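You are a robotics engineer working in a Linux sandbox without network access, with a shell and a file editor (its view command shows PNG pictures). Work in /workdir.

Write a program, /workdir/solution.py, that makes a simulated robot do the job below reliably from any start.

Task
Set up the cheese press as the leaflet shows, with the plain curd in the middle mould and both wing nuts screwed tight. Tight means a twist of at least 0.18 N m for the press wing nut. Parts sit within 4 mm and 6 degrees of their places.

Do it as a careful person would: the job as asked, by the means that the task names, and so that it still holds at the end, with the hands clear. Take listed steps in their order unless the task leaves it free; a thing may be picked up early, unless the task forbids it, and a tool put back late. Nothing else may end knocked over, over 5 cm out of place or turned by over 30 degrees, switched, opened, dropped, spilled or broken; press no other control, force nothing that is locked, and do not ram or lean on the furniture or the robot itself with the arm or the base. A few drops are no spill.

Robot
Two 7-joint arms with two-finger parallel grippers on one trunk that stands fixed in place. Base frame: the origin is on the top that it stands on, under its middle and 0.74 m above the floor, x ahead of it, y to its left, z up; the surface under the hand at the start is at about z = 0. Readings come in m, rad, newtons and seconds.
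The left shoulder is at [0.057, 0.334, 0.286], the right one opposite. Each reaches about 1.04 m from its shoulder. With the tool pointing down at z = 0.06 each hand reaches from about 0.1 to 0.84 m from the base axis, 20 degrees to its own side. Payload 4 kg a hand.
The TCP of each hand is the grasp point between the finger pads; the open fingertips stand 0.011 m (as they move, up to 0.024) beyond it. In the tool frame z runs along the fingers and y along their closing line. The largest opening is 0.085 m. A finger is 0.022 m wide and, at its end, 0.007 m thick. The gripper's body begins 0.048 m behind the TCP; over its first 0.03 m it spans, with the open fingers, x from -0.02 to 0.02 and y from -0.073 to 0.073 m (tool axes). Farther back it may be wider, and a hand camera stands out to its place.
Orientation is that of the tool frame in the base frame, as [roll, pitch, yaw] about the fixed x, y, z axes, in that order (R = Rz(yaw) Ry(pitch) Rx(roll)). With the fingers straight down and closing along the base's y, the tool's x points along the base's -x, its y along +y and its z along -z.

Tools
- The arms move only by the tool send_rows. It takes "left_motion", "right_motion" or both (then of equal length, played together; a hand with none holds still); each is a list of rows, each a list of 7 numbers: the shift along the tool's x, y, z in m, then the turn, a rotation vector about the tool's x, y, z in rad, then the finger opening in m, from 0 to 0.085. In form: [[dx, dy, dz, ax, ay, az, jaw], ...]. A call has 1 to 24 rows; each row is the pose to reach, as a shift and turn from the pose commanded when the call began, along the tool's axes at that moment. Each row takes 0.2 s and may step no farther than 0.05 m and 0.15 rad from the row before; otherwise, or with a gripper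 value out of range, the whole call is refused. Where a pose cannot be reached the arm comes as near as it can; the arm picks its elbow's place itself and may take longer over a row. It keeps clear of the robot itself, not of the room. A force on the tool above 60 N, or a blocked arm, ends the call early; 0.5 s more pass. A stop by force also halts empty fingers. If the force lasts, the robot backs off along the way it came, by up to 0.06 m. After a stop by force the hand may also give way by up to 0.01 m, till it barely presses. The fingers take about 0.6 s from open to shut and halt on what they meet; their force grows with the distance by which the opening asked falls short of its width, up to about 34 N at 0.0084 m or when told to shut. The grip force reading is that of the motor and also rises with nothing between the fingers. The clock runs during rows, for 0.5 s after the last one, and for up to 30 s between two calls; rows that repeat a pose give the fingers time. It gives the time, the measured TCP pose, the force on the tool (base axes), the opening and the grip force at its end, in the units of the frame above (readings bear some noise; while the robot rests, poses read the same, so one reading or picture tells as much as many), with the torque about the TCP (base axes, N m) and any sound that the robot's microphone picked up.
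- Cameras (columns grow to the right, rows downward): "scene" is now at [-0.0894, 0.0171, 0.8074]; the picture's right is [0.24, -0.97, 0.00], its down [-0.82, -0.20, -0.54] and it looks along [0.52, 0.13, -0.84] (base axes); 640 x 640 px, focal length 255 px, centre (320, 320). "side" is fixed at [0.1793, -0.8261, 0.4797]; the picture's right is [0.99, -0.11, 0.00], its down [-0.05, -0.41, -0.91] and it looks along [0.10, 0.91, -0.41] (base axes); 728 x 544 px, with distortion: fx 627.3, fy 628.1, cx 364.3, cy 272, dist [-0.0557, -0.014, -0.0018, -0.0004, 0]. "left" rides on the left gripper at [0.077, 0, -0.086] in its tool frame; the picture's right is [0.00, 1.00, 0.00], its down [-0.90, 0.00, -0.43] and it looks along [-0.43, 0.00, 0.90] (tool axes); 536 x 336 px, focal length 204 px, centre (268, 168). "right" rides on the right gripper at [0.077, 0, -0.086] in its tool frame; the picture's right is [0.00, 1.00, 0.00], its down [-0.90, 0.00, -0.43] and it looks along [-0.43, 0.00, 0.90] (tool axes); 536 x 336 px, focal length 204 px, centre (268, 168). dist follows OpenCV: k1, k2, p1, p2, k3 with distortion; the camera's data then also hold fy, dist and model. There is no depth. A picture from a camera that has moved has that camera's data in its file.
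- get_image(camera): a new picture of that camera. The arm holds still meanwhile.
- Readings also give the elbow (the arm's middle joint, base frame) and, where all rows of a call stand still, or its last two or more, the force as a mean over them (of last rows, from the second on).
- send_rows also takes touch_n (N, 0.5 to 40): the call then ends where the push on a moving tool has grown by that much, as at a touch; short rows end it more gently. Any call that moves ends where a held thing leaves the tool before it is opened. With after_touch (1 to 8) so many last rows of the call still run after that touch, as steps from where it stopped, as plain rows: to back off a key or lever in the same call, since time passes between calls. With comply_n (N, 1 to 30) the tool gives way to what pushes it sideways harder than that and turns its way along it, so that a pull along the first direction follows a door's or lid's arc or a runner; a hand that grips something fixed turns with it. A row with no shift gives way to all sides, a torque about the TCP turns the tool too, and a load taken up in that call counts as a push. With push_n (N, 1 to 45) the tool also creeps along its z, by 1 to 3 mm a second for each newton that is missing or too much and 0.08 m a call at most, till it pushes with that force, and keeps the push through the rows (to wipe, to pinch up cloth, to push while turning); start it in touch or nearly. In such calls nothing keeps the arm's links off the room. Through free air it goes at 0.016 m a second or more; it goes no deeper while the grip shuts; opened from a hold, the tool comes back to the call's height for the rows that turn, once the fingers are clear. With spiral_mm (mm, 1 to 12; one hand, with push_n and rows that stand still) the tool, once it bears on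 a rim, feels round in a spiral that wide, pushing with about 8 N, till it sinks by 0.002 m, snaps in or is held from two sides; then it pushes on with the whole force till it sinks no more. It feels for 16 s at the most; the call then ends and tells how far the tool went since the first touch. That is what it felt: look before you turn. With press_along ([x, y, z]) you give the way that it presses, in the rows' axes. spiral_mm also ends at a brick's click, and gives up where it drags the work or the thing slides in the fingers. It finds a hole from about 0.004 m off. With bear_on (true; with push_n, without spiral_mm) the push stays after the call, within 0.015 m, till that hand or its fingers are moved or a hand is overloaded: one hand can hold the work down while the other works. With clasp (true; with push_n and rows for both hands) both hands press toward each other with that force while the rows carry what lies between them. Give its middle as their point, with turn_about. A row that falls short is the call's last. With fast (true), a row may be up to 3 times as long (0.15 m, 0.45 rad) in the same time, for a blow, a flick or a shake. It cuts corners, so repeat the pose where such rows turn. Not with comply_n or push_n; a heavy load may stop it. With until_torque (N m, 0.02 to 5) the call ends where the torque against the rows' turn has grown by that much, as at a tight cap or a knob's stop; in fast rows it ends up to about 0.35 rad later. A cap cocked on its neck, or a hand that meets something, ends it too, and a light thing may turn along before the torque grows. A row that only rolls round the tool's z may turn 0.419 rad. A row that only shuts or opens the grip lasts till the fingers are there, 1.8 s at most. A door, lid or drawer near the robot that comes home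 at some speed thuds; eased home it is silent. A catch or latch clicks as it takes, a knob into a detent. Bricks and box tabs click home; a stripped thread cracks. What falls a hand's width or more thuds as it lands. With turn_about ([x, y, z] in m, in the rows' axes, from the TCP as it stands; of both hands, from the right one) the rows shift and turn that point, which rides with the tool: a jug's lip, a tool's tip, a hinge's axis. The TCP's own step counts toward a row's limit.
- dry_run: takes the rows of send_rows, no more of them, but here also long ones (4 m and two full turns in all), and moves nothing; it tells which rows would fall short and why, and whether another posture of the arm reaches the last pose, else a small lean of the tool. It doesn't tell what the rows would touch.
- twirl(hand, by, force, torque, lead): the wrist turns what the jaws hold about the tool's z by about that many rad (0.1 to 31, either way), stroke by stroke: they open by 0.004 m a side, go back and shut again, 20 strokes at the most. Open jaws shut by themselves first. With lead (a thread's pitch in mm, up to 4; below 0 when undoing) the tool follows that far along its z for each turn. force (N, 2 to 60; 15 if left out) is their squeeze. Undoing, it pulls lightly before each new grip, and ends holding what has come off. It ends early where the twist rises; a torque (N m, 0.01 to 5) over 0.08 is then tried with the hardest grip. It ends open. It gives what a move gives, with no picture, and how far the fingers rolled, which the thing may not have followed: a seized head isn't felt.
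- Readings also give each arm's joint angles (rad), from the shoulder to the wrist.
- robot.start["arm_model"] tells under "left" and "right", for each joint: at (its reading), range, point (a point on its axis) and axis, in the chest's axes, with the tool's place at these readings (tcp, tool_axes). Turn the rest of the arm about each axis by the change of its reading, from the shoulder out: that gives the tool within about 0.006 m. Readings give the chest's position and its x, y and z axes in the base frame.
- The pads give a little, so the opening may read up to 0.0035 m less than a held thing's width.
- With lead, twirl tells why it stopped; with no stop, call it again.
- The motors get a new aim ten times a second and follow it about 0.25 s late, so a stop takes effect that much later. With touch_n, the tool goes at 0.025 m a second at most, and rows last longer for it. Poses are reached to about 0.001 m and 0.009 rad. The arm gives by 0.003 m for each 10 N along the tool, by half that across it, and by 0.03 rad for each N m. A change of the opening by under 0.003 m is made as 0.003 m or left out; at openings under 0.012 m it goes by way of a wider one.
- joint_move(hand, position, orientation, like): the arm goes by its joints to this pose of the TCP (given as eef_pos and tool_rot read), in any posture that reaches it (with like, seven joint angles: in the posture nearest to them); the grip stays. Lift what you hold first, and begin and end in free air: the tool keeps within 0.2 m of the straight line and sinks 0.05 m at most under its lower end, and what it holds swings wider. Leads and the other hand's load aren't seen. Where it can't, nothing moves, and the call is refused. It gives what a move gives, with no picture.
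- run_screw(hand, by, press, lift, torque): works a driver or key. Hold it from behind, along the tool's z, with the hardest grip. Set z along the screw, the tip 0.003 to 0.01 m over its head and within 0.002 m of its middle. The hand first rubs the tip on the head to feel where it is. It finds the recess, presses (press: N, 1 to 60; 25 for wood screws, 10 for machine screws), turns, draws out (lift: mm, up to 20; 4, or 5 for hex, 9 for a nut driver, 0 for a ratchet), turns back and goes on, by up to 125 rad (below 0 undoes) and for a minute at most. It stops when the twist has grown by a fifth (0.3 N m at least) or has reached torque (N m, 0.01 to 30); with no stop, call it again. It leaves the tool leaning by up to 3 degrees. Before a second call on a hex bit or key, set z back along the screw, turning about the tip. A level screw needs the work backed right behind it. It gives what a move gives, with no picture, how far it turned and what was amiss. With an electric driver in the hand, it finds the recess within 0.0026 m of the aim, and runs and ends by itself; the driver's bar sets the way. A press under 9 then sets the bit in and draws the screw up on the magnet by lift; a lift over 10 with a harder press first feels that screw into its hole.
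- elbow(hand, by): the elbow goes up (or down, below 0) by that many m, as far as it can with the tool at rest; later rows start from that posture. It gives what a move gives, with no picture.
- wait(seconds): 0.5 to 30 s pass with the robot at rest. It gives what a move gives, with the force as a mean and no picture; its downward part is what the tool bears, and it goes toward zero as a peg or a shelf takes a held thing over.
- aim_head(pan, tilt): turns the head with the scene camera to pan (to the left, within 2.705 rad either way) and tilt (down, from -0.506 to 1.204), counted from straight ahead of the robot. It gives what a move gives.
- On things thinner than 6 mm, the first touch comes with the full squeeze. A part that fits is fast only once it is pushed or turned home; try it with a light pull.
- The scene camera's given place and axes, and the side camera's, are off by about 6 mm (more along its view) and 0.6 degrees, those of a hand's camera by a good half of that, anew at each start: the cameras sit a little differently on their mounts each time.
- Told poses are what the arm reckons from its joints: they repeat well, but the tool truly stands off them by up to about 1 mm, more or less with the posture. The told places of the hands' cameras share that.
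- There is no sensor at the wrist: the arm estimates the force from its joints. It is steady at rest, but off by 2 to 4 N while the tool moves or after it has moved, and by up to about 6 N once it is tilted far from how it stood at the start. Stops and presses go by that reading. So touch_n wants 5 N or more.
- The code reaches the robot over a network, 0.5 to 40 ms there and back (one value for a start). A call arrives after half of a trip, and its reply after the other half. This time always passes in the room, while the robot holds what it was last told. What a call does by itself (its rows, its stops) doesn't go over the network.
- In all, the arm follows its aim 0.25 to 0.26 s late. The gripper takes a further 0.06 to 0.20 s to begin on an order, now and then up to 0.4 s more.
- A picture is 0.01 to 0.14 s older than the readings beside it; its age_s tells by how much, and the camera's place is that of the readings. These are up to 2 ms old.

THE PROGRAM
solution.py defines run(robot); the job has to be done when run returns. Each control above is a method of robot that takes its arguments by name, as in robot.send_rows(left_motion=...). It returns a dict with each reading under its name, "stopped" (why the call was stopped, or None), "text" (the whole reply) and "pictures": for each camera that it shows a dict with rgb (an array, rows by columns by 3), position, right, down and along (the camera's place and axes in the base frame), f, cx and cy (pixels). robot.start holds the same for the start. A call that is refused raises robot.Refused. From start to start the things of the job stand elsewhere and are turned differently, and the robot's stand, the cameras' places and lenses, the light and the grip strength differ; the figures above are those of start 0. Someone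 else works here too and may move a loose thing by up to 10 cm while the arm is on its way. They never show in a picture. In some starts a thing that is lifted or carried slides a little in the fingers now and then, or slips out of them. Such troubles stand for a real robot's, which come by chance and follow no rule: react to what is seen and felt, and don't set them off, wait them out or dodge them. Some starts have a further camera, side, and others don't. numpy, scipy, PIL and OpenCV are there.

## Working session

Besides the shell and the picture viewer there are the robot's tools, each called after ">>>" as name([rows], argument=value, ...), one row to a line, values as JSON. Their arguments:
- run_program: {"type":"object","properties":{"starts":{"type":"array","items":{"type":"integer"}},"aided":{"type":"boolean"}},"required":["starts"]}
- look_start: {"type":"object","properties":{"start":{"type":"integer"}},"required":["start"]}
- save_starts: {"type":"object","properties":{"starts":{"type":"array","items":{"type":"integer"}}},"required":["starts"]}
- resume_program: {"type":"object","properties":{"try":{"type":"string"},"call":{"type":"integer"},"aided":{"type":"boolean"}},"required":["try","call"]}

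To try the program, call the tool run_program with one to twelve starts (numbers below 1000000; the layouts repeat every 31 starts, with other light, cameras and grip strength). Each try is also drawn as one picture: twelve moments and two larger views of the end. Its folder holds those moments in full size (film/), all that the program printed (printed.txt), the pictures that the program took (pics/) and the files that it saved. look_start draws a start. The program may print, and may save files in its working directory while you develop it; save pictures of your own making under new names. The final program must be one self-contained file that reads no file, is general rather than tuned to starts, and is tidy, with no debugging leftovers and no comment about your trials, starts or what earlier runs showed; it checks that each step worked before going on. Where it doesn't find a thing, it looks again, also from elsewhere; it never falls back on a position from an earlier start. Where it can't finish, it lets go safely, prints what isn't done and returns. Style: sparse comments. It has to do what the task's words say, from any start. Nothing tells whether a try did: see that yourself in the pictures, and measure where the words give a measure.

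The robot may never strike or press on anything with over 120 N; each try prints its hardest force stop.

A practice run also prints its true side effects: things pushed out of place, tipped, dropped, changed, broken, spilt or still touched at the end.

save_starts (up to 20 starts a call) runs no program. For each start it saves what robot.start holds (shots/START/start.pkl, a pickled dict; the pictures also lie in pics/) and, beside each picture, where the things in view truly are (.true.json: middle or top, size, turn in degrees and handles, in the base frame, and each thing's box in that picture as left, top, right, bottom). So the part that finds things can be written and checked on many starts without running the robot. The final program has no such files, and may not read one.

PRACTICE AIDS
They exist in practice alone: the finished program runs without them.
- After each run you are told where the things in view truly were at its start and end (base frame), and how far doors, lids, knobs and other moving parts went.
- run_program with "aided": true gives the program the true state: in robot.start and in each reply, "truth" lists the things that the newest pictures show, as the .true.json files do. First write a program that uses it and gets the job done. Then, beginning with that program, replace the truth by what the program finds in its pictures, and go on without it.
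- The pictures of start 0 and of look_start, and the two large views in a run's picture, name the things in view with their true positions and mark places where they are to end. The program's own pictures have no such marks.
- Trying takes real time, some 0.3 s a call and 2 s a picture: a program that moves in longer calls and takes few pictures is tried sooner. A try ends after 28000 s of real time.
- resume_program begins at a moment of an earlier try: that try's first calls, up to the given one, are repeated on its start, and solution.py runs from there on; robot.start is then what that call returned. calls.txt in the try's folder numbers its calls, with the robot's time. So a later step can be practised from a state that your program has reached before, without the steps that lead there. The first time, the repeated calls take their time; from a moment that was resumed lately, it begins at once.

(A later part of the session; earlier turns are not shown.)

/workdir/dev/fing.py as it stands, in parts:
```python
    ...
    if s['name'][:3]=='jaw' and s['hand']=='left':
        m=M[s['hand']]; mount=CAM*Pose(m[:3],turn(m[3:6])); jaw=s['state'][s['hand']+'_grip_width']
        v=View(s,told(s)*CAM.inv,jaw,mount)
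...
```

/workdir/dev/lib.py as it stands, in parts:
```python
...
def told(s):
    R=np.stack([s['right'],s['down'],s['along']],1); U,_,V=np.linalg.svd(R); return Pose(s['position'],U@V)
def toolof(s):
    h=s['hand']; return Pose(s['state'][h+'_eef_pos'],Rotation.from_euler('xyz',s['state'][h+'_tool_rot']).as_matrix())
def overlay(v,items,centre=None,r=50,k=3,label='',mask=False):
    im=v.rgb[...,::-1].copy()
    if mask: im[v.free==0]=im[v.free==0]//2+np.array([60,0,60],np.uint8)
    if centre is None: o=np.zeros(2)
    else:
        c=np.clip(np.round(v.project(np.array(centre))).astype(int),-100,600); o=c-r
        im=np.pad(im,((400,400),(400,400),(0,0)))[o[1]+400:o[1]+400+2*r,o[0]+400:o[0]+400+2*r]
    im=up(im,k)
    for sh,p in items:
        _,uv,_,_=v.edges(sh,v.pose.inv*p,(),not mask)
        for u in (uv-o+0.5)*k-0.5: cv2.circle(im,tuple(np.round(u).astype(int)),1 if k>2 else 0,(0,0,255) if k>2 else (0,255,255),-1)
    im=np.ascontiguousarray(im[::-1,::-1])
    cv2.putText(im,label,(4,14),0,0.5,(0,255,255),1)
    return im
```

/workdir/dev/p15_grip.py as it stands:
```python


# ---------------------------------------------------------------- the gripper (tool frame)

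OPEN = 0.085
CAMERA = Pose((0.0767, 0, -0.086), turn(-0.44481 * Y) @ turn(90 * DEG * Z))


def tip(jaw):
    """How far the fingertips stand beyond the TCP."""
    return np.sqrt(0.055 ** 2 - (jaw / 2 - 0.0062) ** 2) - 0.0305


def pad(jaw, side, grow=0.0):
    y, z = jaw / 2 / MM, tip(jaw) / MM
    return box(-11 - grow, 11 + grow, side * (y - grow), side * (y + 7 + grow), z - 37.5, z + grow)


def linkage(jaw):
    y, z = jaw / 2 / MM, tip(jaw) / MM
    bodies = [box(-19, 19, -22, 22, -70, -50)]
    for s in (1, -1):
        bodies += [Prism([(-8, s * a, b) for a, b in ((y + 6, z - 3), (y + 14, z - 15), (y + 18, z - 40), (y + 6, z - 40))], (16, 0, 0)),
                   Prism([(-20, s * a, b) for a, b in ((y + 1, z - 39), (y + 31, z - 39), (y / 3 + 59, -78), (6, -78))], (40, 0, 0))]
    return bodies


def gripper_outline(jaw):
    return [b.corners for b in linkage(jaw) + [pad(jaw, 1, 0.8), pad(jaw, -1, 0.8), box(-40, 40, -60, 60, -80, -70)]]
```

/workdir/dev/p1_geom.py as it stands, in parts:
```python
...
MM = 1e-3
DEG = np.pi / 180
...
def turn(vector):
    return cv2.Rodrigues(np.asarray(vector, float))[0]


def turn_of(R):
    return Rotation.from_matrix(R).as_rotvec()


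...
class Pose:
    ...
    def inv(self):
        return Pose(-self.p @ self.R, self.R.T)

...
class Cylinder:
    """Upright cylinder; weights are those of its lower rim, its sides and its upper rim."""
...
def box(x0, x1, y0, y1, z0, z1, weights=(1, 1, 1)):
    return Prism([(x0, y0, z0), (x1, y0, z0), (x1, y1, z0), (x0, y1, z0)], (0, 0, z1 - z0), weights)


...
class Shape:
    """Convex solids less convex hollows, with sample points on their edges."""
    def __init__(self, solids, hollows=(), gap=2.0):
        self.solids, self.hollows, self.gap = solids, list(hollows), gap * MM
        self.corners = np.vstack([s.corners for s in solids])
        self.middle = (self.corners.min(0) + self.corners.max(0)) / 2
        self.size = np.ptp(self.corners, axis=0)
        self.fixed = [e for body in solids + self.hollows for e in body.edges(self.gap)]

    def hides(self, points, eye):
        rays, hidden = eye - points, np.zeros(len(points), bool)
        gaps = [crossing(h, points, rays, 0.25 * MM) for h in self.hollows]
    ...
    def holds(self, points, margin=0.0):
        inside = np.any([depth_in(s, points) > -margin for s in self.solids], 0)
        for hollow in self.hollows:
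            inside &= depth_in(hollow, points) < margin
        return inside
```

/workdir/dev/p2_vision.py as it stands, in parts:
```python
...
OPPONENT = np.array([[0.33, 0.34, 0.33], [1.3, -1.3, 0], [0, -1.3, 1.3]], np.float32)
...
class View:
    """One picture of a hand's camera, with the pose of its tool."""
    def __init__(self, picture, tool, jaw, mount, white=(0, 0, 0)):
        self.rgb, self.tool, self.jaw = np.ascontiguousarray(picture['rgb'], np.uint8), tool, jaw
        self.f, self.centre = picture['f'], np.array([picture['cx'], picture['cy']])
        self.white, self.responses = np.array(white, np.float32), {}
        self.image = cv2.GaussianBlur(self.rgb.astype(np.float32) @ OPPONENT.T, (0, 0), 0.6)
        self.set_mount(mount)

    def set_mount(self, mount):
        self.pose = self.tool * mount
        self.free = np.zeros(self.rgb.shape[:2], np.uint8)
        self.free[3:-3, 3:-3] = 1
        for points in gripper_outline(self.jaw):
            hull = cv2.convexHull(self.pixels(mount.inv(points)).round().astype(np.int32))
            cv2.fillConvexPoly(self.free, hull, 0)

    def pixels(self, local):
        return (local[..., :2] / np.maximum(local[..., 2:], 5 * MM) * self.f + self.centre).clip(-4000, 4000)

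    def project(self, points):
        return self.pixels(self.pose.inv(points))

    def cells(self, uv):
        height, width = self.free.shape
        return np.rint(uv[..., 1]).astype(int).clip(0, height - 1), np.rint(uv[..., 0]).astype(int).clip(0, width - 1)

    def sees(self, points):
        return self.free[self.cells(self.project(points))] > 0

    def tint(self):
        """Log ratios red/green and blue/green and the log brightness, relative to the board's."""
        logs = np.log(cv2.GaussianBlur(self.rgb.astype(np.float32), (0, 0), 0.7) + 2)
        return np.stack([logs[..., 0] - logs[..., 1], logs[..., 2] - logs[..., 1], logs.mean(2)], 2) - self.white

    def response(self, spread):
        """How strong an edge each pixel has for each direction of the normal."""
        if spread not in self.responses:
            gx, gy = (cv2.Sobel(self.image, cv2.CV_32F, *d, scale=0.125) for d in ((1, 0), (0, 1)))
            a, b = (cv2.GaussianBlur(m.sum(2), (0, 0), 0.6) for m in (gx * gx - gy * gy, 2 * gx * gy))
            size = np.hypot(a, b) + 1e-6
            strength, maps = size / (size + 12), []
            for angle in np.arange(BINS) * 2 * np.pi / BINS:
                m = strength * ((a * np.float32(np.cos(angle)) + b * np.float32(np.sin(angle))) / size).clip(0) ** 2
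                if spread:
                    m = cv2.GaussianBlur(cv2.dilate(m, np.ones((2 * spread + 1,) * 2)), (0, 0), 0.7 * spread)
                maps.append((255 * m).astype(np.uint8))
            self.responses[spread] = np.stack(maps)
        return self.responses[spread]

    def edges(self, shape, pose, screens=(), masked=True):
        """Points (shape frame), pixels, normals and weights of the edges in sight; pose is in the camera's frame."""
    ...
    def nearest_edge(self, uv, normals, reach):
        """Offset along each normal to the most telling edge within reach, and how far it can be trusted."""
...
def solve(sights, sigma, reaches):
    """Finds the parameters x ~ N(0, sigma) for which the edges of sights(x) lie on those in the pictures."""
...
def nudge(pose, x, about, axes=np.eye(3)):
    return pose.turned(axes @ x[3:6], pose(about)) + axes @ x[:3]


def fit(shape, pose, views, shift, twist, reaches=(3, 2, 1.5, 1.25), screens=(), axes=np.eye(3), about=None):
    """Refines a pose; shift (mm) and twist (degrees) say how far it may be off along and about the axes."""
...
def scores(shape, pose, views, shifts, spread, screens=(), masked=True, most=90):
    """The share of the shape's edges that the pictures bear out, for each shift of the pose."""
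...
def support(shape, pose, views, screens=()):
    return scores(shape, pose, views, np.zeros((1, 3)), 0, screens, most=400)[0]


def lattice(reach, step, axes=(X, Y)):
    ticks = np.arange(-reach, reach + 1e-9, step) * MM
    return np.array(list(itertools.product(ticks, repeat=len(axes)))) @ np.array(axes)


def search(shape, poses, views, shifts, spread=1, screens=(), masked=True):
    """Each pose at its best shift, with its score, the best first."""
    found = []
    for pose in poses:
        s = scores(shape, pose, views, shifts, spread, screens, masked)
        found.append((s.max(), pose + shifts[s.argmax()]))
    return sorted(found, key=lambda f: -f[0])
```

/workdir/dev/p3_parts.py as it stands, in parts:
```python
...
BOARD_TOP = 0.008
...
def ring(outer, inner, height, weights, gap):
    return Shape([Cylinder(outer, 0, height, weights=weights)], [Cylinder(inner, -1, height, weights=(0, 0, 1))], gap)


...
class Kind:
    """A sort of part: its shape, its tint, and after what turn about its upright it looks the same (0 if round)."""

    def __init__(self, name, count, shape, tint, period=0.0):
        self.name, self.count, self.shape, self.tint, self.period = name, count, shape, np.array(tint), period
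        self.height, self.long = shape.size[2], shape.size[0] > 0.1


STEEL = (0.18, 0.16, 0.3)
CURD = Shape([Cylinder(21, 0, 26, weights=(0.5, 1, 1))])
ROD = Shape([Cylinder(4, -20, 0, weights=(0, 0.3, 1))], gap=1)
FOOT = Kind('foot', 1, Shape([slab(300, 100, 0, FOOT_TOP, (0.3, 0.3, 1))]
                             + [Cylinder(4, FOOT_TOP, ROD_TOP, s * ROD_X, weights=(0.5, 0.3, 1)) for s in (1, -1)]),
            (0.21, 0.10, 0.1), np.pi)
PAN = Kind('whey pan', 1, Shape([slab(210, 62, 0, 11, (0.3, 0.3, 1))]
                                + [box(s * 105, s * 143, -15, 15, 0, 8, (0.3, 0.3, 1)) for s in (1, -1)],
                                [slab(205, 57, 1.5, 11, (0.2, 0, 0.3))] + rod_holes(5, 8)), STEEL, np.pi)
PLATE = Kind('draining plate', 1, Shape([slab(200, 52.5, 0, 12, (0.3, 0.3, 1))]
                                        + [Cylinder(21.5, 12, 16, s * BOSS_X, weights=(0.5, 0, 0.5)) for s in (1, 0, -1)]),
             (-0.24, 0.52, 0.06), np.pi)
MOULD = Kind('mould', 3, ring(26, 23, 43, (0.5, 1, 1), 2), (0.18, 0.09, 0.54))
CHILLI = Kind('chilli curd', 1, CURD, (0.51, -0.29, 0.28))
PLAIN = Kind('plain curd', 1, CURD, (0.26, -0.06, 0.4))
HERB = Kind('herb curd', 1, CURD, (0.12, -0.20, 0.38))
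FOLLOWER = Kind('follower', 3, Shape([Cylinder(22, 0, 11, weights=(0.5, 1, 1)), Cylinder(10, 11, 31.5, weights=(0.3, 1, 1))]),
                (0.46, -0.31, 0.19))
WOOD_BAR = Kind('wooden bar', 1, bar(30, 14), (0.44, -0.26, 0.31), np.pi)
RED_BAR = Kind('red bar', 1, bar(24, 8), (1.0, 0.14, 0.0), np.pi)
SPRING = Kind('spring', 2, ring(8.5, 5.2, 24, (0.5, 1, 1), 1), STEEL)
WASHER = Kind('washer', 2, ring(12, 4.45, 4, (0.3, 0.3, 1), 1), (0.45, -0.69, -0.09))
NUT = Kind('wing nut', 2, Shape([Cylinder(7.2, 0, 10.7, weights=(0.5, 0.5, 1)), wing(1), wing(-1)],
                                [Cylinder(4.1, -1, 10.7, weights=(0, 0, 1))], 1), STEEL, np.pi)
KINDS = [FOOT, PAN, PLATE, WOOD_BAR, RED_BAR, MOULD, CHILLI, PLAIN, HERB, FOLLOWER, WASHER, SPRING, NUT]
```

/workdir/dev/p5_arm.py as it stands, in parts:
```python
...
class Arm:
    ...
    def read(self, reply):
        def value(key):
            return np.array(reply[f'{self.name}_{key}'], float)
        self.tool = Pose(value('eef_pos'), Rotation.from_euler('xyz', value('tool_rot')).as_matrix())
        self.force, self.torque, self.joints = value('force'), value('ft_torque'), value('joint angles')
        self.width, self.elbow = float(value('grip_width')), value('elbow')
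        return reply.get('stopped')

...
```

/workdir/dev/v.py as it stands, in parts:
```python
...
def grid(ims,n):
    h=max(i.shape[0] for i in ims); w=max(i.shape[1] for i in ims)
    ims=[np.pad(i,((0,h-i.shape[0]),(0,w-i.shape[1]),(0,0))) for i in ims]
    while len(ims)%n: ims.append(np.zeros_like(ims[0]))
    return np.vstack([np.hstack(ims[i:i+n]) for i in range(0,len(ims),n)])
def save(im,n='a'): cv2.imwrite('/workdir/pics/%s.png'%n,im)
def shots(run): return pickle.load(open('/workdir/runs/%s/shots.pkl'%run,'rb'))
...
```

```bash
cd /workdir; python - <<'EOF'
import re
s=open('dev/p1_geom.py').read()
s=s.replace("""        self.fixed = [e for body in solids + self.hollows for e in body.edges(self.gap)]
""","""        self.fixed = [e for body in solids + self.hollows for e in body.edges(self.gap)]
        core = self.middle + self.size * np.random.default_rng(0).uniform(-0.5, 0.5, (4000, 3))
        self.core = core[self.holds(core)][:200]
""")
open('dev/p1_geom.py','w').write(s)
s=open('dev/p3_parts.py').read()
s=s.replace('''    """A sort of part: its shape, its tint, and after what turn about its upright it looks the same (0 if round)."""

    def __init__(self, name, count, shape, tint, period=0.0):
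        self.name, self.count, self.shape, self.tint, self.period = name, count, shape, np.array(tint), period
        self.height, self.long = shape.size[2], shape.size[0] > 0.1
''','''    """A sort of part; falls are the tilts and spins (degrees) in which it can lie when it doesn't stand."""

    def __init__(self, name, count, shape, tint, falls=()):
        self.name, self.count, self.shape, self.tint, self.falls = name, count, shape, np.array(tint), falls
        self.height, self.long = shape.size[2], shape.size[0] > 0.1
        self.round = abs(shape.size[0] - shape.size[1]) < MM
        self.two_way = falls == ON_SIDE or self.height < 5 * MM or name.endswith('bar')
''')
s=s.replace("STEEL = (0.18, 0.16, 0.3)","STEEL = (0.18, 0.16, 0.3)\nON_SIDE = [(90, 0)]")
s=s.replace(", np.pi)",")")
s=s.replace("(0.18, 0.09, 0.54))","(0.18, 0.09, 0.54), ON_SIDE)").replace("-0.29, 0.28))","-0.29, 0.28), ON_SIDE)").replace("-0.06, 0.4))","-0.06, 0.4), ON_SIDE)").replace("-0.20, 0.38))","-0.20, 0.38), ON_SIDE)")
s=s.replace("(0.46, -0.31, 0.19))","(0.46, -0.31, 0.19), [(120, 0), (180, 0)])").replace("(0.5, 1, 1), 1), STEEL)","(0.5, 1, 1), 1), STEEL, ON_SIDE)")
s=s.replace("weights=(0, 0, 1))], 1), STEEL)","weights=(0, 0, 1))], 1), STEEL, [(90, 17), (90, -17), (128, 0)])")
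open('dev/p3_parts.py','w').write(s)
EOF
cat > dev/p4_find.py <<'EOF'


# ---------------------------------------------------------------- finding the parts

CELL, CORNER, CELLS = 0.002, np.array([-0.08, -0.72]), (720, 350)
TABLE_TINT = np.array([0.01, 0.23, 0.33])


class Thing:
    def __init__(self, kind, pose, score=0.0):
        self.kind, self.shape, self.pose, self.score = kind, kind.shape, pose, score

    @property
    def middle(self):
        return self.pose(self.shape.middle)

    def overlaps(self, other):
        return any(np.mean(a.shape.holds((a.pose.inv * b.pose)(b.shape.core), 2 * MM)) > 0.25 or
                   np.linalg.norm((a.middle - b.middle)[:2]) < 0.4 * min(a.shape.size[:2])
                   for a, b in ((self, other), (other, self)))


def board_white(views):
    """The tint of the green board, by which a camera's colour cast is taken out."""
    tints = np.vstack([(v.tint + v.white)[v.free > 0][::7] for v in views])
    white = np.array([-0.17, -0.15, 0])
    for reach in (0.14, 0.1, 0.07, 0.05):
        white = np.median(tints[np.linalg.norm(tints[:, :2] - white[:2], axis=1) < reach], 0)
    return white


def likeness(tints, tint):
    spread = 0.06 + 0.13 * np.linalg.norm(tint[:2])
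    return np.exp(-0.5 * np.sum(((tints - tint) / (spread, spread, 0.7)) ** 2, -1)).astype(np.float32)


def glitter(view):
    """Fine contrast, which marks small steel things."""
    light = view.tint[..., 2]
    return np.abs(light - cv2.GaussianBlur(light, (0, 0), 2.5)).clip(0, 0.5) * 2


def chart(views, images, z):
    """The images laid on the level z and blended, each counting most right under its camera."""
    xs, ys = (CORNER[i] + CELL * np.arange(CELLS[1 - i], dtype=np.float32) for i in (0, 1))
    total, weight = 0, 1e-7
    for view, image in zip(views, images):
        lens = np.array([[view.f, 0, view.centre[0]], [0, view.f, view.centre[1]], [0, 0, 1]])
        H = lens @ view.pose.R.T @ np.stack([CELL * Y, CELL * X, np.r_[CORNER, z] - view.pose.p], 1)
        laid, free = (cv2.warpPerspective(m.astype(np.float32), H, CELLS, flags=cv2.INTER_LINEAR | cv2.WARP_INVERSE_MAP)
                      for m in (image, view.free))
        x, y, height = view.pose.p - z * Z
        w = (free > 0.99) * (1 + ((xs[:, None] - x) ** 2 + (ys - y) ** 2) / height ** 2) ** -4 / height ** 2
        total, weight = total + w * laid, weight + w
    return (total / (weight + 0.02)).astype(np.float32)


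def footprint(shape, yaw):
    """A filter that likes the shape's colour under it and not round it."""
    half = int(np.hypot(*shape.size[:2]) / 2 / CELL) + 6
    ticks = np.arange(-half, half + 1) * CELL
    points = np.stack(np.broadcast_arrays(ticks[:, None], ticks, 0), -1) @ turn(yaw * Z)
    under = np.any([shape.holds(points + z * Z) for z in (1 * MM, 3 * MM)], 0).astype(np.uint8)
    near, far = (cv2.dilate(under, np.ones((n, n))) for n in (5, 11))
    return (under / under.sum() - 0.7 * (far - near) / (far - near).sum()).astype(np.float32)


def seeds(kind, views, others):
    """Places and yaws where the pictures' colours hint at a part of this kind."""
    small_steel = kind in (SPRING, NUT)
    images = [glitter(v) if small_steel else likeness(v.tint, kind.tint) for v in views]
    hints = chart(views, images, BOARD_TOP + min(kind.height * (0.5 if small_steel else 1), 0.043 if kind.round else 0.024))
    for other in others:
        outline = (other.pose(other.shape.core)[:, 1::-1] - CORNER[::-1]) / CELL
        hull = cv2.convexHull(outline.round().astype(np.int32))
        cv2.polylines(cv2.fillConvexPoly(hints, hull, 0), [hull], True, 0, 5)
    yaws = np.arange(0, 180, 4) * DEG if kind.long else [0.0]
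    maps = np.stack([cv2.filter2D(hints, -1, footprint(WASHER.shape if small_steel else kind.shape, a)) for a in yaws])
    best, found = cv2.GaussianBlur(maps.max(0), (0, 0), 1), []
    while len(found) < (8 if small_steel else kind.count + 2 + 2 * kind.round) and best.max() > 0.03:
        i, j = np.unravel_index(best.argmax(), best.shape)
        found.append((np.r_[CORNER + CELL * np.array([i, j]), 0], yaws[maps[:, i, j].argmax()]))
        cv2.circle(best, (int(j), int(i)), int(0.5 * max(kind.shape.size[0], 0.035) / CELL), 0, -1)
    return found


def standing(kind, yaw):
    if kind.long:
        return [turn((yaw + a * DEG) * Z) for a in (-3, -1.5, 0, 1.5, 3)]
    return [turn((yaw + a * DEG) * Z) for a in range(0, 1 if kind.round else 180, 15)]


def leaning(kind, yaw):
    if kind.long:
        return [turn(yaw * Z) @ turn(a * DEG * axis) for axis, size in ((X, 20), (Y, 3)) for a in (size, -size)]
    return [turn(18 * DEG * axis) @ R for axis in Cylinder.ring(6 if kind.round else 4) for R in standing(kind, yaw)]


def lying(kind, yaw):
    return [turn(a * DEG * Z) @ turn(tilt * DEG * X) @ turn(spin * DEG * Z) for tilt, spin in kind.falls
            for a in range(0, 1 if tilt == 180 else 180 if kind.two_way else 360, 20)]


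def judge(kind, pose, views, screens=()):
    """How well edges and colours agree with a part at this pose."""
    points = pose(kind.shape.core)
    tints = np.vstack([v.tint[v.cells(v.project(points))][v.sees(points)] for v in views])
    if len(tints) < 40:
        return 0.0
    colour = likeness(tints, kind.tint).mean()
    return support(kind.shape, pose, views, screens) * (colour + 0.3 if kind in (SPRING, NUT) else colour) ** 0.5


def locate(kind, place, yaw, views, reach=9, screens=()):
    """The pose, standing, leaning or lying near this place, that the pictures bear out best."""
    shape, spot = kind.shape, np.r_[place[:2], 0.02]
    views = sorted((v for v in views if v.sees(spot)), key=lambda v: np.linalg.norm(v.pose.p - spot))[:4]
    best = Thing(kind, Pose(spot))
    if not views:
        return best
    step = np.linalg.norm(views[0].pose.p - spot) / views[0].f * 1.6 / MM
    shifts = np.vstack([lattice(reach, step) + z * MM * Z for z in (0, 4, 8, 13, 18)])
    for turns, bonus, twist in ((standing, 1.1, 0.3), (leaning, 1, 6), (lying, 1, 6)):
        poses = [Pose(np.r_[(place - R @ shape.middle)[:2], -(shape.corners @ R.T)[:, 2].min()], R) for R in turns(kind, yaw)]
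        for _, pose in search(shape, poses, views, shifts, 1, screens)[:2]:
            pose = fit(shape, pose, views, 3, (twist, twist, 6), (2, 1.5, 1.25), screens)
            best = max(best, Thing(kind, pose, bonus * judge(kind, pose, views, screens)), key=lambda t: t.score)
    return best


def detect(wanted, views, others):
    """Looks for the wanted kinds (one entry a piece) clear of the other things; the large ones come first."""
    wanted, found = list(wanted), []
    for group in ([FOOT], [PAN, PLATE, WOOD_BAR, RED_BAR], [MOULD, CHILLI, PLAIN, HERB, FOLLOWER, WASHER], [SPRING, NUT]):
        known = others + found
        hopes = [locate(kind, place, yaw, views) for kind in group if kind in wanted for place, yaw in seeds(kind, views, known)]
        for thing in sorted(hopes, key=lambda t: -t.score):
            if thing.kind in wanted and thing.score > 0.12 and not any(thing.overlaps(t) for t in others + found):
                wanted.remove(thing.kind)
                found.append(thing)
    return found


def calibrate(views, foot):
    """A hand camera's mount, from the finger pads and the foot in its pictures."""
    pads = [Shape([pad(views[0].jaw, side)], gap=1) for side in (1, -1)]
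    rough = [View(v.picture, Pose(), v.jaw, CAMERA) for v in views]
    shifts = lattice(10, 1, (X, Y, Z))
    mount = CAMERA + -shifts[sum(scores(p, Pose(), rough, shifts, 1, masked=False) for p in pads).argmax()]
    for view in views:
        view.set_mount(mount)
    foot = locate(FOOT, foot.p, foot.yaw, views, 15).pose
    foot = Pose(foot.p, turn(foot.yaw * Z))

    def sights(x):
        eye = nudge(mount.inv, x, np.zeros(3))
        moved = nudge(foot, np.r_[x[7:10], 0, 0, x[10]], np.zeros(3))
        return ([(v, p, eye + eye.R @ (s * x[6] * Y), (), False) for v in views for s, p in zip((1, -1), pads)]
                + [(v, FOOT.shape, eye * v.tool.inv * moved + x[11 + 3 * k:14 + 3 * k], (), True) for k, v in enumerate(views)])
    sigma = [2 * MM] * 3 + [0.6 * DEG] * 3 + [0.3 * MM] + [4 * MM] * 3 + [DEG] + [0.08 * MM] * 3 * len(views)
    return nudge(mount.inv, solve(sights, sigma, (3, 2.5, 2, 1.5, 1.25)), np.zeros(3)).inv
EOF
python - <<'EOF'
s=open('/workdir/dev/p2_vision.py').read()
s=s.replace("""        self.rgb, self.tool, self.jaw = np.ascontiguousarray(picture['rgb'], np.uint8), tool, jaw
        self.f, self.centre = picture['f'], np.array([picture['cx'], picture['cy']])
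        self.white, self.responses = np.array(white, np.float32), {}
        self.image = cv2.GaussianBlur(self.rgb.astype(np.float32) @ OPPONENT.T, (0, 0), 0.6)
        self.set_mount(mount)
""","""        self.picture, self.rgb, self.tool, self.jaw = picture, np.array(picture['rgb'], np.float32), tool, jaw
        self.f, self.centre = picture['f'], np.array([picture['cx'], picture['cy']])
        self.image, self.responses = cv2.GaussianBlur(self.rgb @ OPPONENT.T, (0, 0), 0.6), {}
        self.set_mount(mount)
        self.set_white(white)

    def set_white(self, white):
        \"\"\"The tint holds the log ratios red/green and blue/green and the log brightness, less those of white.\"\"\"
        logs, self.white = np.log(cv2.GaussianBlur(self.rgb, (0, 0), 0.7) + 2), np.array(white, np.float32)
        self.tint = np.stack([logs[..., 0] - logs[..., 1], logs[..., 2] - logs[..., 1], logs.mean(2)], 2) - self.white
""")
i=s.index("    def tint(self):"); j=s.index("    def response(self")
s=s[:i]+s[j:]
open('/workdir/dev/p2_vision.py','w').write(s)
s=open('/workdir/dev/lib.py').read()
s=s.replace("im=v.rgb[...,::-1].copy()","im=v.rgb[...,::-1].astype(np.uint8)")
s+='''
def survey_views(st):
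    out={}
    for h in ('left','right'):
        out[h]=[View(s,toolof(s),0.085,CAMERA) for s in shots('005_start%d'%st) if s['hand']==h and s['name'][:3]=='sur']
        w=board_white(out[h])
        for v in out[h]: v.set_white(w)
    return out
def topmap(V,things=(),k=1):
    im=np.stack([chart(V,[v.rgb[...,c] for v in V],0.02) for c in (2,1,0)],2).astype(np.uint8)
    im=up(im[::-1,::-1],k)
    px=lambda p:((np.array(CELLS)-0.5-(p[...,1::-1]-CORNER[::-1])/CELL)*k-0.5)
    for t in things:
        p,_,_=t.shape.edges(t.pose.inv(t.middle+Z))
        for u in px(t.pose(p))[::2]: cv2.circle(im,tuple(u.round().astype(int)),0,(0,255,255),-1)
        cv2.putText(im,'%s %.2f'%(t.kind.name[:3],t.score),tuple((px(t.middle)+(-20,-12*k)).astype(int)),0,0.35,(255,255,255),1)
    return im
'''
open('/workdir/dev/lib.py','w').write(s)
EOF
cat > dev/cal.py <<'EOF'
from dev.lib import *
for st in (24,28,31,36,43,69,112,147):
    t0=time.time(); S=survey_views(st); V=S['left']+S['right']
    M=pickle.load(open('runs/005_start%d/mount.pkl'%st,'rb')); T=pickle.load(open('runs/005_start%d/truth.pkl'%st,'rb'))
    foot=detect([FOOT],V,[])[0]; tf=np.array(T[0]['centre']); tf[2]=0.008
    for h in S:
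        est=calibrate(S[h],foot.pose)
        for v in S[h]: v.set_mount(est)
        m=M[h]; ref=CAMERA*Pose(m[:3],turn(m[3:6])); d=est*ref.inv
        f=fit(FOOT.shape,locate(FOOT,foot.pose.p,foot.pose.yaw,S[h],15).pose,S[h],2,(0.01,0.01,1))
        print(st,h,round(foot.score,2),'err@tcp',d.p*1e3,'rot',np.degrees(turn_of(d.R)),'foot',(f.p-tf)*1e3,round(f.yaw/DEG,2),T[0]['yaw'],round(time.time()-t0,1))
EOF
./py dev/cal.py
```

```text
24 left 0.77 err@tcp [ 1.86  0.49 -1.31] rot [0.2  0.01 0.01] foot [-1.3  -0.85  0.24] 89.88 -90.0 4.6
24 right 0.77 err@tcp [ 1.76  0.41 -0.8 ] rot [ 0.26 -0.03  0.13] foot [-0.49 -0.61 -1.13] 89.98 -90.0 5.6
28 left 0.71 err@tcp [ 1.53 -0.13 -0.8 ] rot [0.04 0.03 0.  ] foot [-1.04 -0.32  0.05] 89.84 -90.0 3.6
28 right 0.71 err@tcp [ 1.91  2.7  -4.71] rot [ 0.64  0.01 -1.45] foot [-1.23 -0.26 -0.31] 89.9 -90.0 4.6
31 left 0.66 err@tcp [  2.97   1.15 -10.72] rot [0.12 0.25 1.42] foot [-1.51 -0.5  -1.24] 89.97 -90.0 4.5
31 right 0.66 err@tcp [ 1.6   0.42 -1.39] rot [ 0.2  -0.02  0.04] foot [-0.79 -0.73  0.63] 90.06 -90.0 5.4
36 left 0.63 err@tcp [ 1.69  0.41 -0.96] rot [0.12 0.02 0.03] foot [-1.23 -0.14 -0.57] 89.84 -90.0 4.2
36 right 0.63 err@tcp [ 0.94 -0.01 -0.92] rot [ 0.24  0.13 -0.05] foot [-0.83 -0.44 -0.81] 90.08 -90.0 5.3
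43 left 0.83 err@tcp [ 0.82 -0.56 -1.86] rot [-0.1  -0.24 -0.04] foot [-0.29 -0.29 -0.07] 89.96 -90.0 4.1
43 right 0.83 err@tcp [ 0.51 -0.4  -0.87] rot [-0.   -0.36 -0.03] foot [ 0.18 -0.52  0.32] 89.92 -90.0 5.2
69 left 0.85 err@tcp [ 1.43 -0.2  -0.98] rot [-0.1  -0.13 -0.05] foot [ 0.29  0.44 -1.38] 90.01 -90.0 4.2
69 right 0.85 err@tcp [ 0.53 -0.54 -1.15] rot [-0.03  0.22  0.09] foot [-1.35  0.58 -0.43] 90.18 -90.0 5.4
112 left 0.77 err@tcp [ 0.71 -0.16 -1.32] rot [-0.02 -0.31 -0.05] foot [ 0.41 -0.4  -0.07] 90.08 -90.0 4.1
112 right 0.77 err@tcp [  5.22  -2.71 -10.77] rot [ 0.07 -0.42  1.94] foot [ 0.23 -0.89  0.43] 89.94 -90.0 5.4
147 left 0.77 err@tcp [ 1.36  0.12 -0.84] rot [ 0.19 -0.66  0.01] foot [ 1.16 -0.2   0.62] 90.03 -90.0 4.5
147 right 0.77 err@tcp [ 0.9  -0.15 -0.77] rot [ 0.   -0.11  0.05] foot [-0.69 -0.53  0.54] 90.04 -90.0 5.4
```

```bash
cd /workdir; cat > /tmp/t.py <<'EOF'
from dev.lib import *
rows=[]
res={}
for st in (24,28,31,36,43,69,112,147):
    A=shots('005_start%d'%st); M=pickle.load(open('runs/005_start%d/mount.pkl'%st,'rb'))
    for h in ('left','right'):
        if (st,h) in ((112,'right'),(28,'right'),(31,'left')): continue
        m=M[h]; ref=CAMERA*Pose(m[:3],turn(m[3:6]))
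        for s in A:
            if s['hand']!=h or s['name'][:3] not in('jaw','sur'): continue
            jaw=s['state'][h+'_grip_width']; v=View(s,Pose(),jaw,ref)
            par=np.array([11,-11,0,7,0,37.5,0.])
            def sh(par,g):
                y,z=jaw/2/MM,tip(min(jaw,0.085))/MM
                return box(par[1],par[0],g*(y+par[2])+par[6],g*(y+par[3])+par[6],z-par[5],z+par[4])
            for it in range(3):
                R=[]
                for g in(1,-1):
                    S=Shape([sh(par,g)],gap=1); pts,uv,n,w=v.edges(S,ref.inv,(),False); off,tr=v.nearest_edge(uv,n,2)
                    lo,hi=S.corners.min(0),S.corners.max(0); u=(pts-lo)/(hi-lo); J=[]
                    for k in range(7):
                        c=sh(par+np.eye(7)[k]*0.01,g).corners; l2,h2=c.min(0),c.max(0)
                        J.append(np.sum((v.pixels(ref.inv(l2+u*(h2-l2)))-uv)*n,1)/0.01)
                    R.append(np.column_stack(J+[off,w*tr/(1+(off/0.7)**2)]))
                R=np.vstack(R); J=R[:,:7]; w=R[:,8]
                par=par+np.linalg.solve(J.T@(J*w[:,None])+np.eye(7)*0.5,J.T@(w*R[:,7]))
            res.setdefault(round(jaw*200)*5,[]).append(np.r_[par,jaw*1e3])
for k,r in res.items(): print(k,len(r),np.mean(r,0),np.std(r,0))
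EOF
./py /tmp/t.py
```

```text
85 65 [ 11.2  -11.06   0.33   6.68   0.05  37.4    0.03  85.13] [0.35 0.28 0.11 0.26 0.33 0.23 0.32 0.11]
55 13 [ 11.11 -11.19   0.25   6.68  -0.06  37.48   0.    55.29] [0.29 0.31 0.12 0.17 0.24 0.24 0.32 0.09]
25 13 [ 10.58 -11.2    0.17   6.87  -0.48  37.38  -0.01  25.28] [0.27 0.25 0.08 0.14 0.5  0.49 0.32 0.09]
```

```bash
cd /workdir; python - <<'EOF'
s=open('dev/p15_grip.py').read()
s=s.replace("side * (y - grow), side * (y + 7 + grow)","side * (y + 0.3 - grow), side * (y + 6.7 + grow)").replace("pad(jaw, 1, 0.8), pad(jaw, -1, 0.8)","pad(jaw, 1, 1), pad(jaw, -1, 1)")
open('dev/p15_grip.py','w').write(s)
s=open('dev/p4_find.py').read()
s=s.replace("np.r_[x[7:10], 0, 0, x[10]]","np.r_[x[6:9], 0, 0, x[9]]").replace("[(v, p, eye + eye.R @ (s * x[6] * Y), (), False) for v in views for s, p in zip((1, -1), pads)]","[(v, p, eye, (), False) for v in views for p in pads]")
s=s.replace("x[11 + 3 * k:14 + 3 * k]","x[10 + 3 * k:13 + 3 * k]").replace(" + [0.3 * MM] + [4 * MM] * 3"," + [4 * MM] * 3")
open('dev/p4_find.py','w').write(s)
EOF
./py dev/cal.py | cut -c1-110
cat > dev/det.py <<'EOF'
from dev.lib import *
NAMES={'cheese press foot':FOOT,'whey pan':PAN,'draining plate':PLATE,'cheese mould':MOULD,'chilli curd':CHILLI,'plain curd':PLAIN,'herb curd':HERB,'cheese follower':FOLLOWER,'wooden press bar':WOOD_BAR,'red press bar':RED_BAR,'press spring':SPRING,'brass press washer':WASHER}
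def compare(things,T):
    out=[]
    for t in T:
        k=NAMES[t['name']]; c=[x for x in things if x.kind is k]
        if not c: out.append('MISS '+k.name); continue
        x=min(c,key=lambda x:np.linalg.norm(x.middle-t['centre'])); e=(x.middle-t['centre'])*1e3
        if np.linalg.norm(e)>3 or abs(x.pose.tilt/DEG-t['tilt'])>4: out.append('%s %s tilt %.0f/%d s%.2f'%(k.name,e.round(1),x.pose.tilt/DEG,t['tilt'],x.score))
    return out
if __name__=='__main__':
  ims=[]
  for st in (24,28,31,36,43,69,112,147):
    t0=time.time(); S=survey_views(st); V=S['left']+S['right']
    T=pickle.load(open('runs/005_start%d/truth.pkl'%st,'rb'))
    foot=detect([FOOT],V,[])[0]
    for h in S:
        est=calibrate(S[h],foot.pose)
        for v in S[h]: v.set_mount(est)
    things=detect([k for k in KINDS for _ in range(k.count)],V,[])
    print(st,len(things),round(time.time()-t0),compare(things,T),[(t.kind.name[0],round(t.pose.tilt/DEG)) for t in things if t.kind in(SPRING,NUT)])
    ims.append(topmap(V,things)[20:300,60:660])
  save(grid(ims,2))
EOF
./py dev/det.py
```

```text
24 left 0.77 err@tcp [-0.1   0.42 -0.  ] rot [ 0.22 -0.07  0.  ] foot [ 0.36 -1.1  -1.9 ] 89.88 -90.0 4.3
24 right 0.77 err@tcp [0.31 0.41 0.23] rot [ 0.3  -0.07  0.12] foot [ 0.46 -0.51 -3.18] 89.95 -90.0 5.2
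28 left 0.71 err@tcp [-0.12 -0.03  0.55] rot [ 0.05 -0.05 -0.  ] foot [ 0.38 -0.35 -2.02] 89.83 -90.0 4.1
28 right 0.71 err@tcp [ 0.58  2.71 -3.63] rot [ 0.64 -0.06 -1.44] foot [-0.23 -0.22 -2.28] 89.91 -90.0 5.1
31 left 0.66 err@tcp [  2.32   0.41 -10.29] rot [0.06 0.18 1.42] foot [-0.72 -0.93 -1.96] 89.94 -90.0 4.3
31 right 0.66 err@tcp [ 0.16  0.34 -0.33] rot [ 0.2  -0.1   0.04] foot [ 0.45 -0.62 -1.22] 90.05 -90.0 5.1
36 left 0.63 err@tcp [-0.11  0.34  0.32] rot [ 0.11 -0.08  0.04] foot [ 0.41 -0.26 -2.77] 89.83 -90.0 4.5
36 right 0.63 err@tcp [-0.31  0.06  0.01] rot [ 0.24  0.04 -0.07] foot [ 0.38 -0.33 -2.35] 90.07 -90.0 5.7
43 left 0.83 err@tcp [-0.55 -0.58 -0.93] rot [-0.07 -0.29 -0.02] foot [ 0.83 -0.44 -1.51] 89.96 -90.0 4.4
43 right 0.83 err@tcp [-0.55 -0.41 -0.22] rot [ 0.06 -0.44 -0.01] foot [ 1.33 -0.67 -1.13] 89.93 -90.0 5.6
69 left 0.85 err@tcp [ 0.09 -0.23  0.05] rot [-0.07 -0.29 -0.06] foot [ 1.9   0.27 -3.12] 90.02 -90.0 3.6
69 right 0.85 err@tcp [-0.65 -0.54 -0.32] rot [-0.03  0.11  0.09] foot [-0.04  0.64 -1.84] 90.16 -90.0 4.7
112 left 0.77 err@tcp [-0.72 -0.14 -0.26] rot [ 0.01 -0.38 -0.04] foot [ 1.59 -0.53 -1.69] 90.08 -90.0 4.0
112 right 0.77 err@tcp [ 3.68 -2.71 -9.59] rot [ 0.02 -0.51  1.93] foot [ 1.69 -0.52 -1.44] 89.94 -90.0 5.3
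147 left 0.77 err@tcp [-0.22  0.13  0.24] rot [ 0.19 -0.85  0.02] foot [ 3.   -0.24 -1.26] 90.01 -90.0 4.2
147 right 0.77 err@tcp [-0.26 -0.17  0.04] rot [ 0.02 -0.23  0.09] foot [ 0.69 -0.59 -1.  ] 90.03 -90.0 5.2
24 20 24 ['spring [  -2.1 -100.9   -1.3] tilt 0/0 s0.59'] [('s', 0), ('w', 0), ('w', 86), ('s', 92)]
28 20 23 ['plain curd [-0.9 -0.9  2.4] tilt 19/24 s0.61', 'spring [  -3.4 -104.5    3.3] tilt 0/90 s0.62'] [('s', 0), ('w', 0), ('w', 17), ('s', 89)]
31 20 25 [] [('s', 0), ('w', 0), ('w', 0), ('s', 0)]
36 20 24 ['spring [17.6 36.8  1.9] tilt 96/0 s0.40'] [('w', 0), ('s', 96), ('w', 16), ('s', 89)]
43 20 24 ['follower [308.5 -99.6   7.6] tilt 0/0 s0.73'] [('s', 0), ('w', 0), ('w', 0), ('s', 89)]
69 20 24 ['spring [10.  35.8 -0.5] tilt 0/0 s0.65'] [('s', 0), ('w', 0), ('w', 0), ('s', 89)]
112 20 24 ['follower [2.9 1.4 1. ] tilt 0/0 s0.70', 'follower [8.2 2.2 2.9] tilt 20/0 s0.39', 'follower [5.1 0.9 1.1] tilt 0/0 s0.60'] [('s', 0), ('w', 0), ('w', 0), ('s', 93)]
147 20 23 ['whey pan [ 3.4 -0.5 -0.4] tilt 0/0 s0.72', 'draining plate [ 3.8  0.4 -1.3] tilt 1/0 s0.70', 'mould [ 3.6 -0.3 -1.2] tilt 0/0 s0.82', 'wooden bar [ 3.3 -0.8 -0.1] tilt 0/0 s0.95', 'red bar [ 3.3 -0.5 -2.2] tilt 0/0 s0.84', 'spring [ 188.2 -552.4  -11.6] tilt 96/0 s0.25'] [('w', 0), ('w', 0), ('s', 90), ('s', 96)]
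```

View /workdir/pics/a.png

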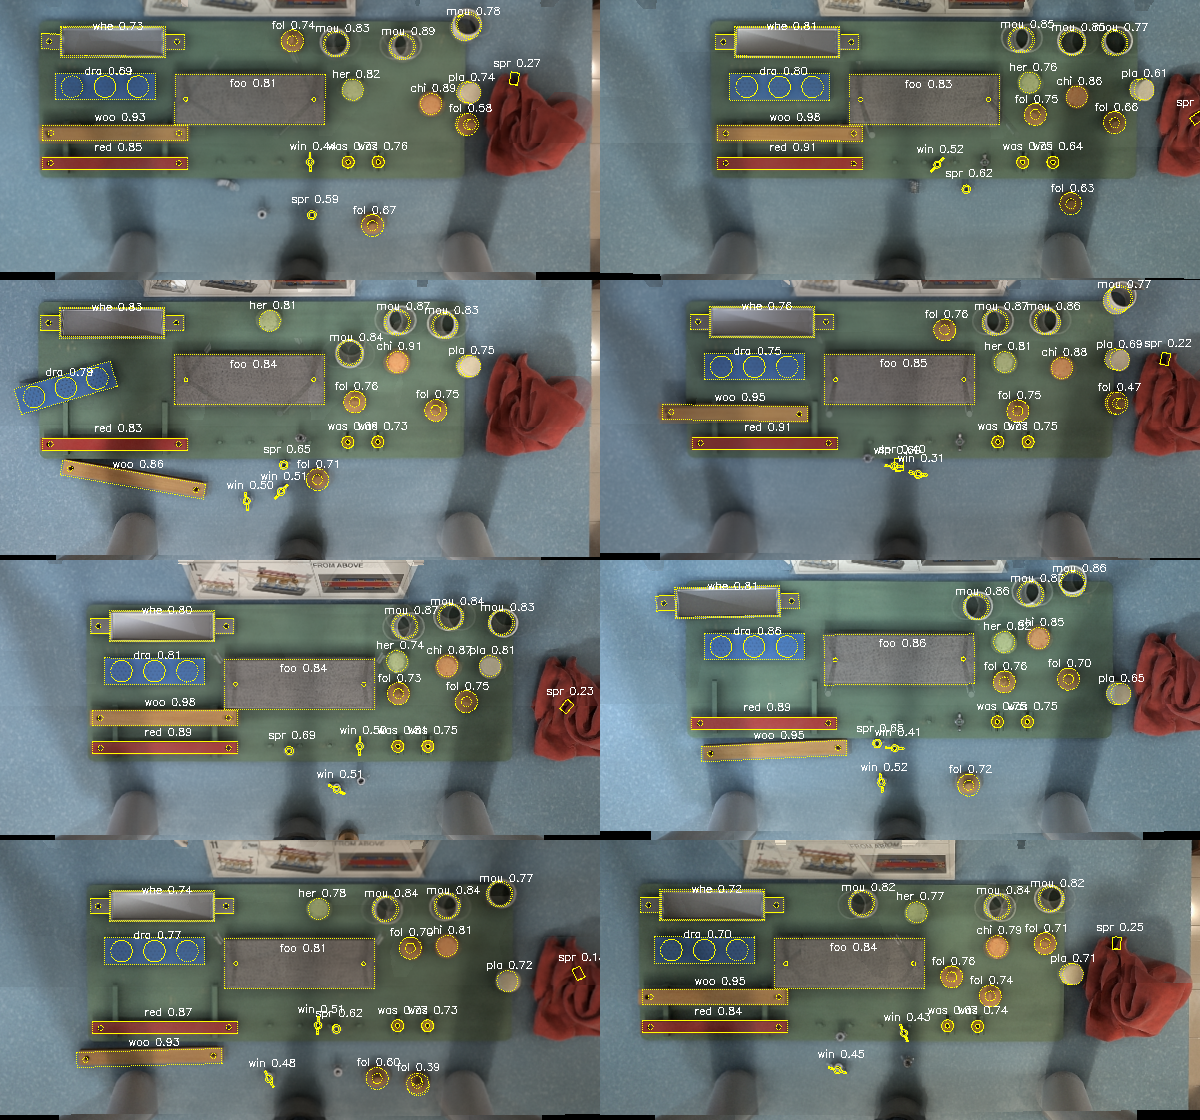

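```bash
cd /workdir; cat > /tmp/t.py <<'EOF'
from dev.lib import *
ims=[]
for st,h in ((147,'left'),(43,'right')):
    A=shots('005_start%d'%st); M=pickle.load(open('runs/005_start%d/mount.pkl'%st,'rb')); T=pickle.load(open('runs/005_start%d/truth.pkl'%st,'rb'))
    m=M[h]; ref=CAMERA*Pose(m[:3],turn(m[3:6]))
    V=[View(s,told(s)*CAMERA.inv,0.085,ref) for s in A if s['hand']==h and s['name'][:3]=='sur']
    p=Pose(np.r_[T[0]['centre'][:2],0.008],turn(Z*np.pi/2))
    f=fit(FOOT.shape,p,V,(2,2,0.01),(0.01,0.01,1)); print((f.p-p.p)*1e3,f.yaw/DEG)
    for v in V[1:3]:
        c=v.project(f((0,0,0.024))).astype(int); im=overlay(v,[(FOOT.shape,f)],k=3)
        c=(np.array([536,336])-c)*3; im=np.pad(im,((300,300),(400,400),(0,0)))
        ims.append(im[c[1]+300-200:c[1]+300+200,c[0]+400-380:c[0]+400+380])
save(grid(ims,2))
EOF
./py /tmp/t.py
```

```text
[-0.99 -0.2  -0.  ] 89.905700428711
[-0.49  0.11 -0.  ] 89.89869439668948
```

View /workdir/pics/a.png

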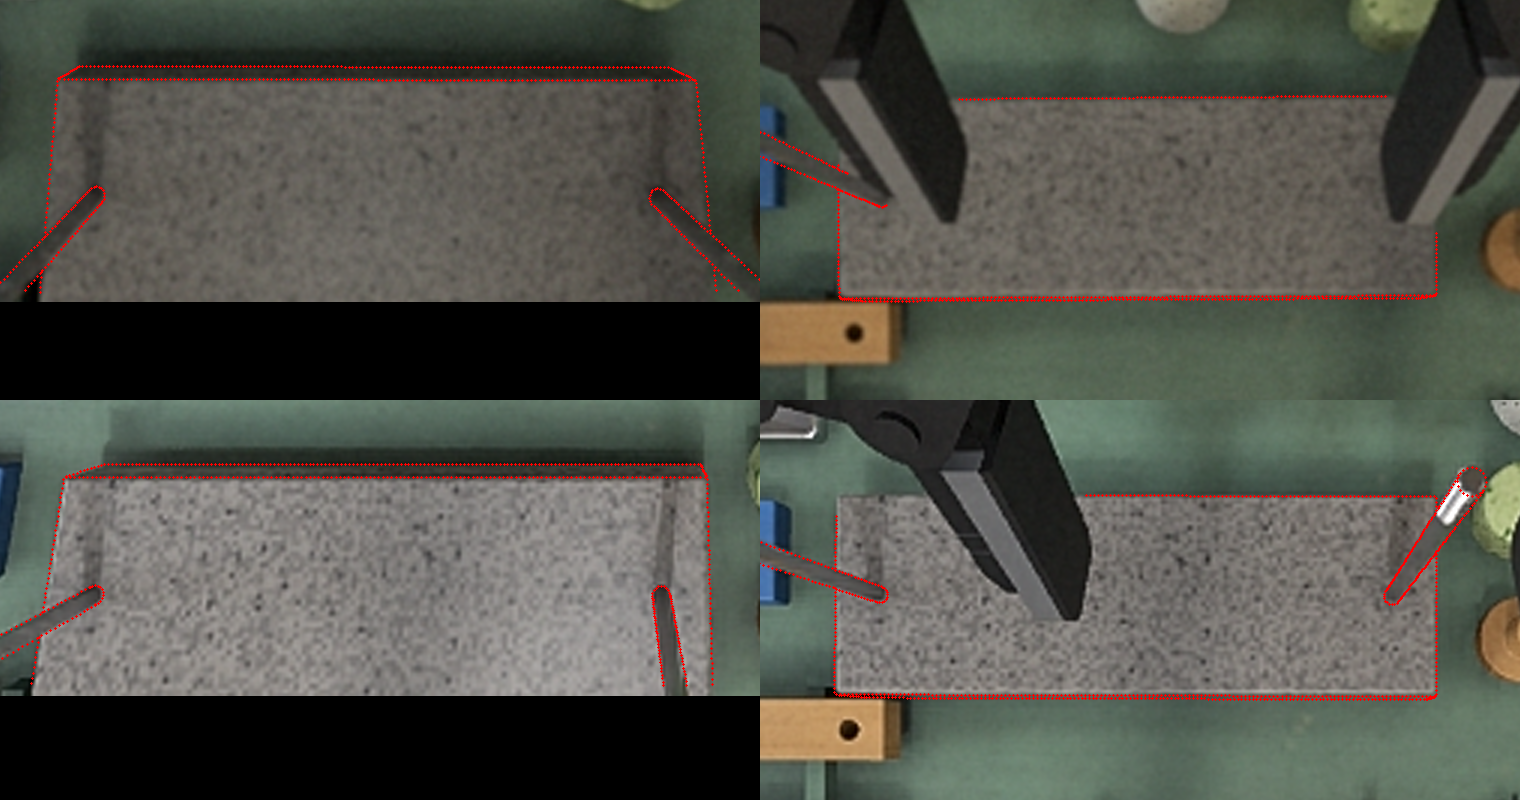

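```bash
cd /workdir; cat > dev/cal.py <<'EOF'
from dev.lib import *
sub=sys.argv[1].split(',')
E=[]
for st in (24,28,31,36,43,69,112,147):
    A=shots('005_start%d'%st)
    M=pickle.load(open('runs/005_start%d/mount.pkl'%st,'rb')); T=pickle.load(open('runs/005_start%d/truth.pkl'%st,'rb'))
    tf=np.array(T[0]['centre']); tf[2]=0.008
    for h in ('left','right'):
        if (st,h) in ((112,'right'),(28,'right'),(31,'left')): continue
        V=[View(s,toolof(s),0.085,CAMERA) for s in A if s['hand']==h and (s['name'][:3]=='sur' or s['name'] in ['cal'+k for k in sub])]
        if st==43 and h=='left' and len(sub)==8: print([(v.pose.p,round((-v.tool.R[:,0]@Y)*90),round(180-v.tool.tilt/DEG)) for v in V[4:]])
        w=board_white(V)
        for v in V: v.set_white(w)
        est=calibrate(V,Pose(tf,turn(Z*np.pi/2)))
        for v in V: v.set_mount(est)
        m=M[h]; ref=CAMERA*Pose(m[:3],turn(m[3:6])); d=est*ref.inv
        f=fit(FOOT.shape,Pose(tf,turn(Z*np.pi/2)),V,2,(0.01,0.01,1))
        E.append(np.r_[d.p*1e3,np.degrees(turn_of(d.R)),(f.p-tf)*1e3])
print(sub,'\n mean',np.mean(E,0),'\n std ',np.std(E,0))
EOF
./py dev/cal.py 0,1,2,3,4,5,6,7; ./py dev/cal.py 1,7;  ./py dev/cal.py 1,4,6,7
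```

```text
[(array([ 0.29, -0.  ,  0.31]), 0, 0), (array([ 0.33, -0.08,  0.31]), 90, 0), (array([0.33, 0.09, 0.33]), 82, 25), (array([ 0.33, -0.12,  0.33]), 81, 25), (array([ 0.33, -0.03,  0.41]), 82, 25), (array([ 0.41, -0.08,  0.3 ]), 90, 20), (array([ 0.25, -0.08,  0.3 ]), 90, 20), (array([ 0.37, -0.  ,  0.31]), 0, 0)]
['0', '1', '2', '3', '4', '5', '6', '7'] 
 mean [ 0.03 -0.03 -0.23  0.04  0.04 -0.01 -0.2  -0.07 -1.79] 
 std  [0.24 0.34 0.44 0.1  0.08 0.06 0.32 0.29 0.39]
['1', '7'] 
 mean [-0.09 -0.03 -0.09  0.05  0.02  0.   -0.22 -0.14 -1.7 ] 
 std  [0.26 0.34 0.38 0.1  0.1  0.06 0.37 0.3  0.46]
['1', '4', '6', '7'] 
 mean [-0.03 -0.03 -0.15  0.04  0.03 -0.01 -0.24 -0.11 -1.73] 
 std  [0.24 0.34 0.4  0.1  0.09 0.05 0.37 0.32 0.47]
```

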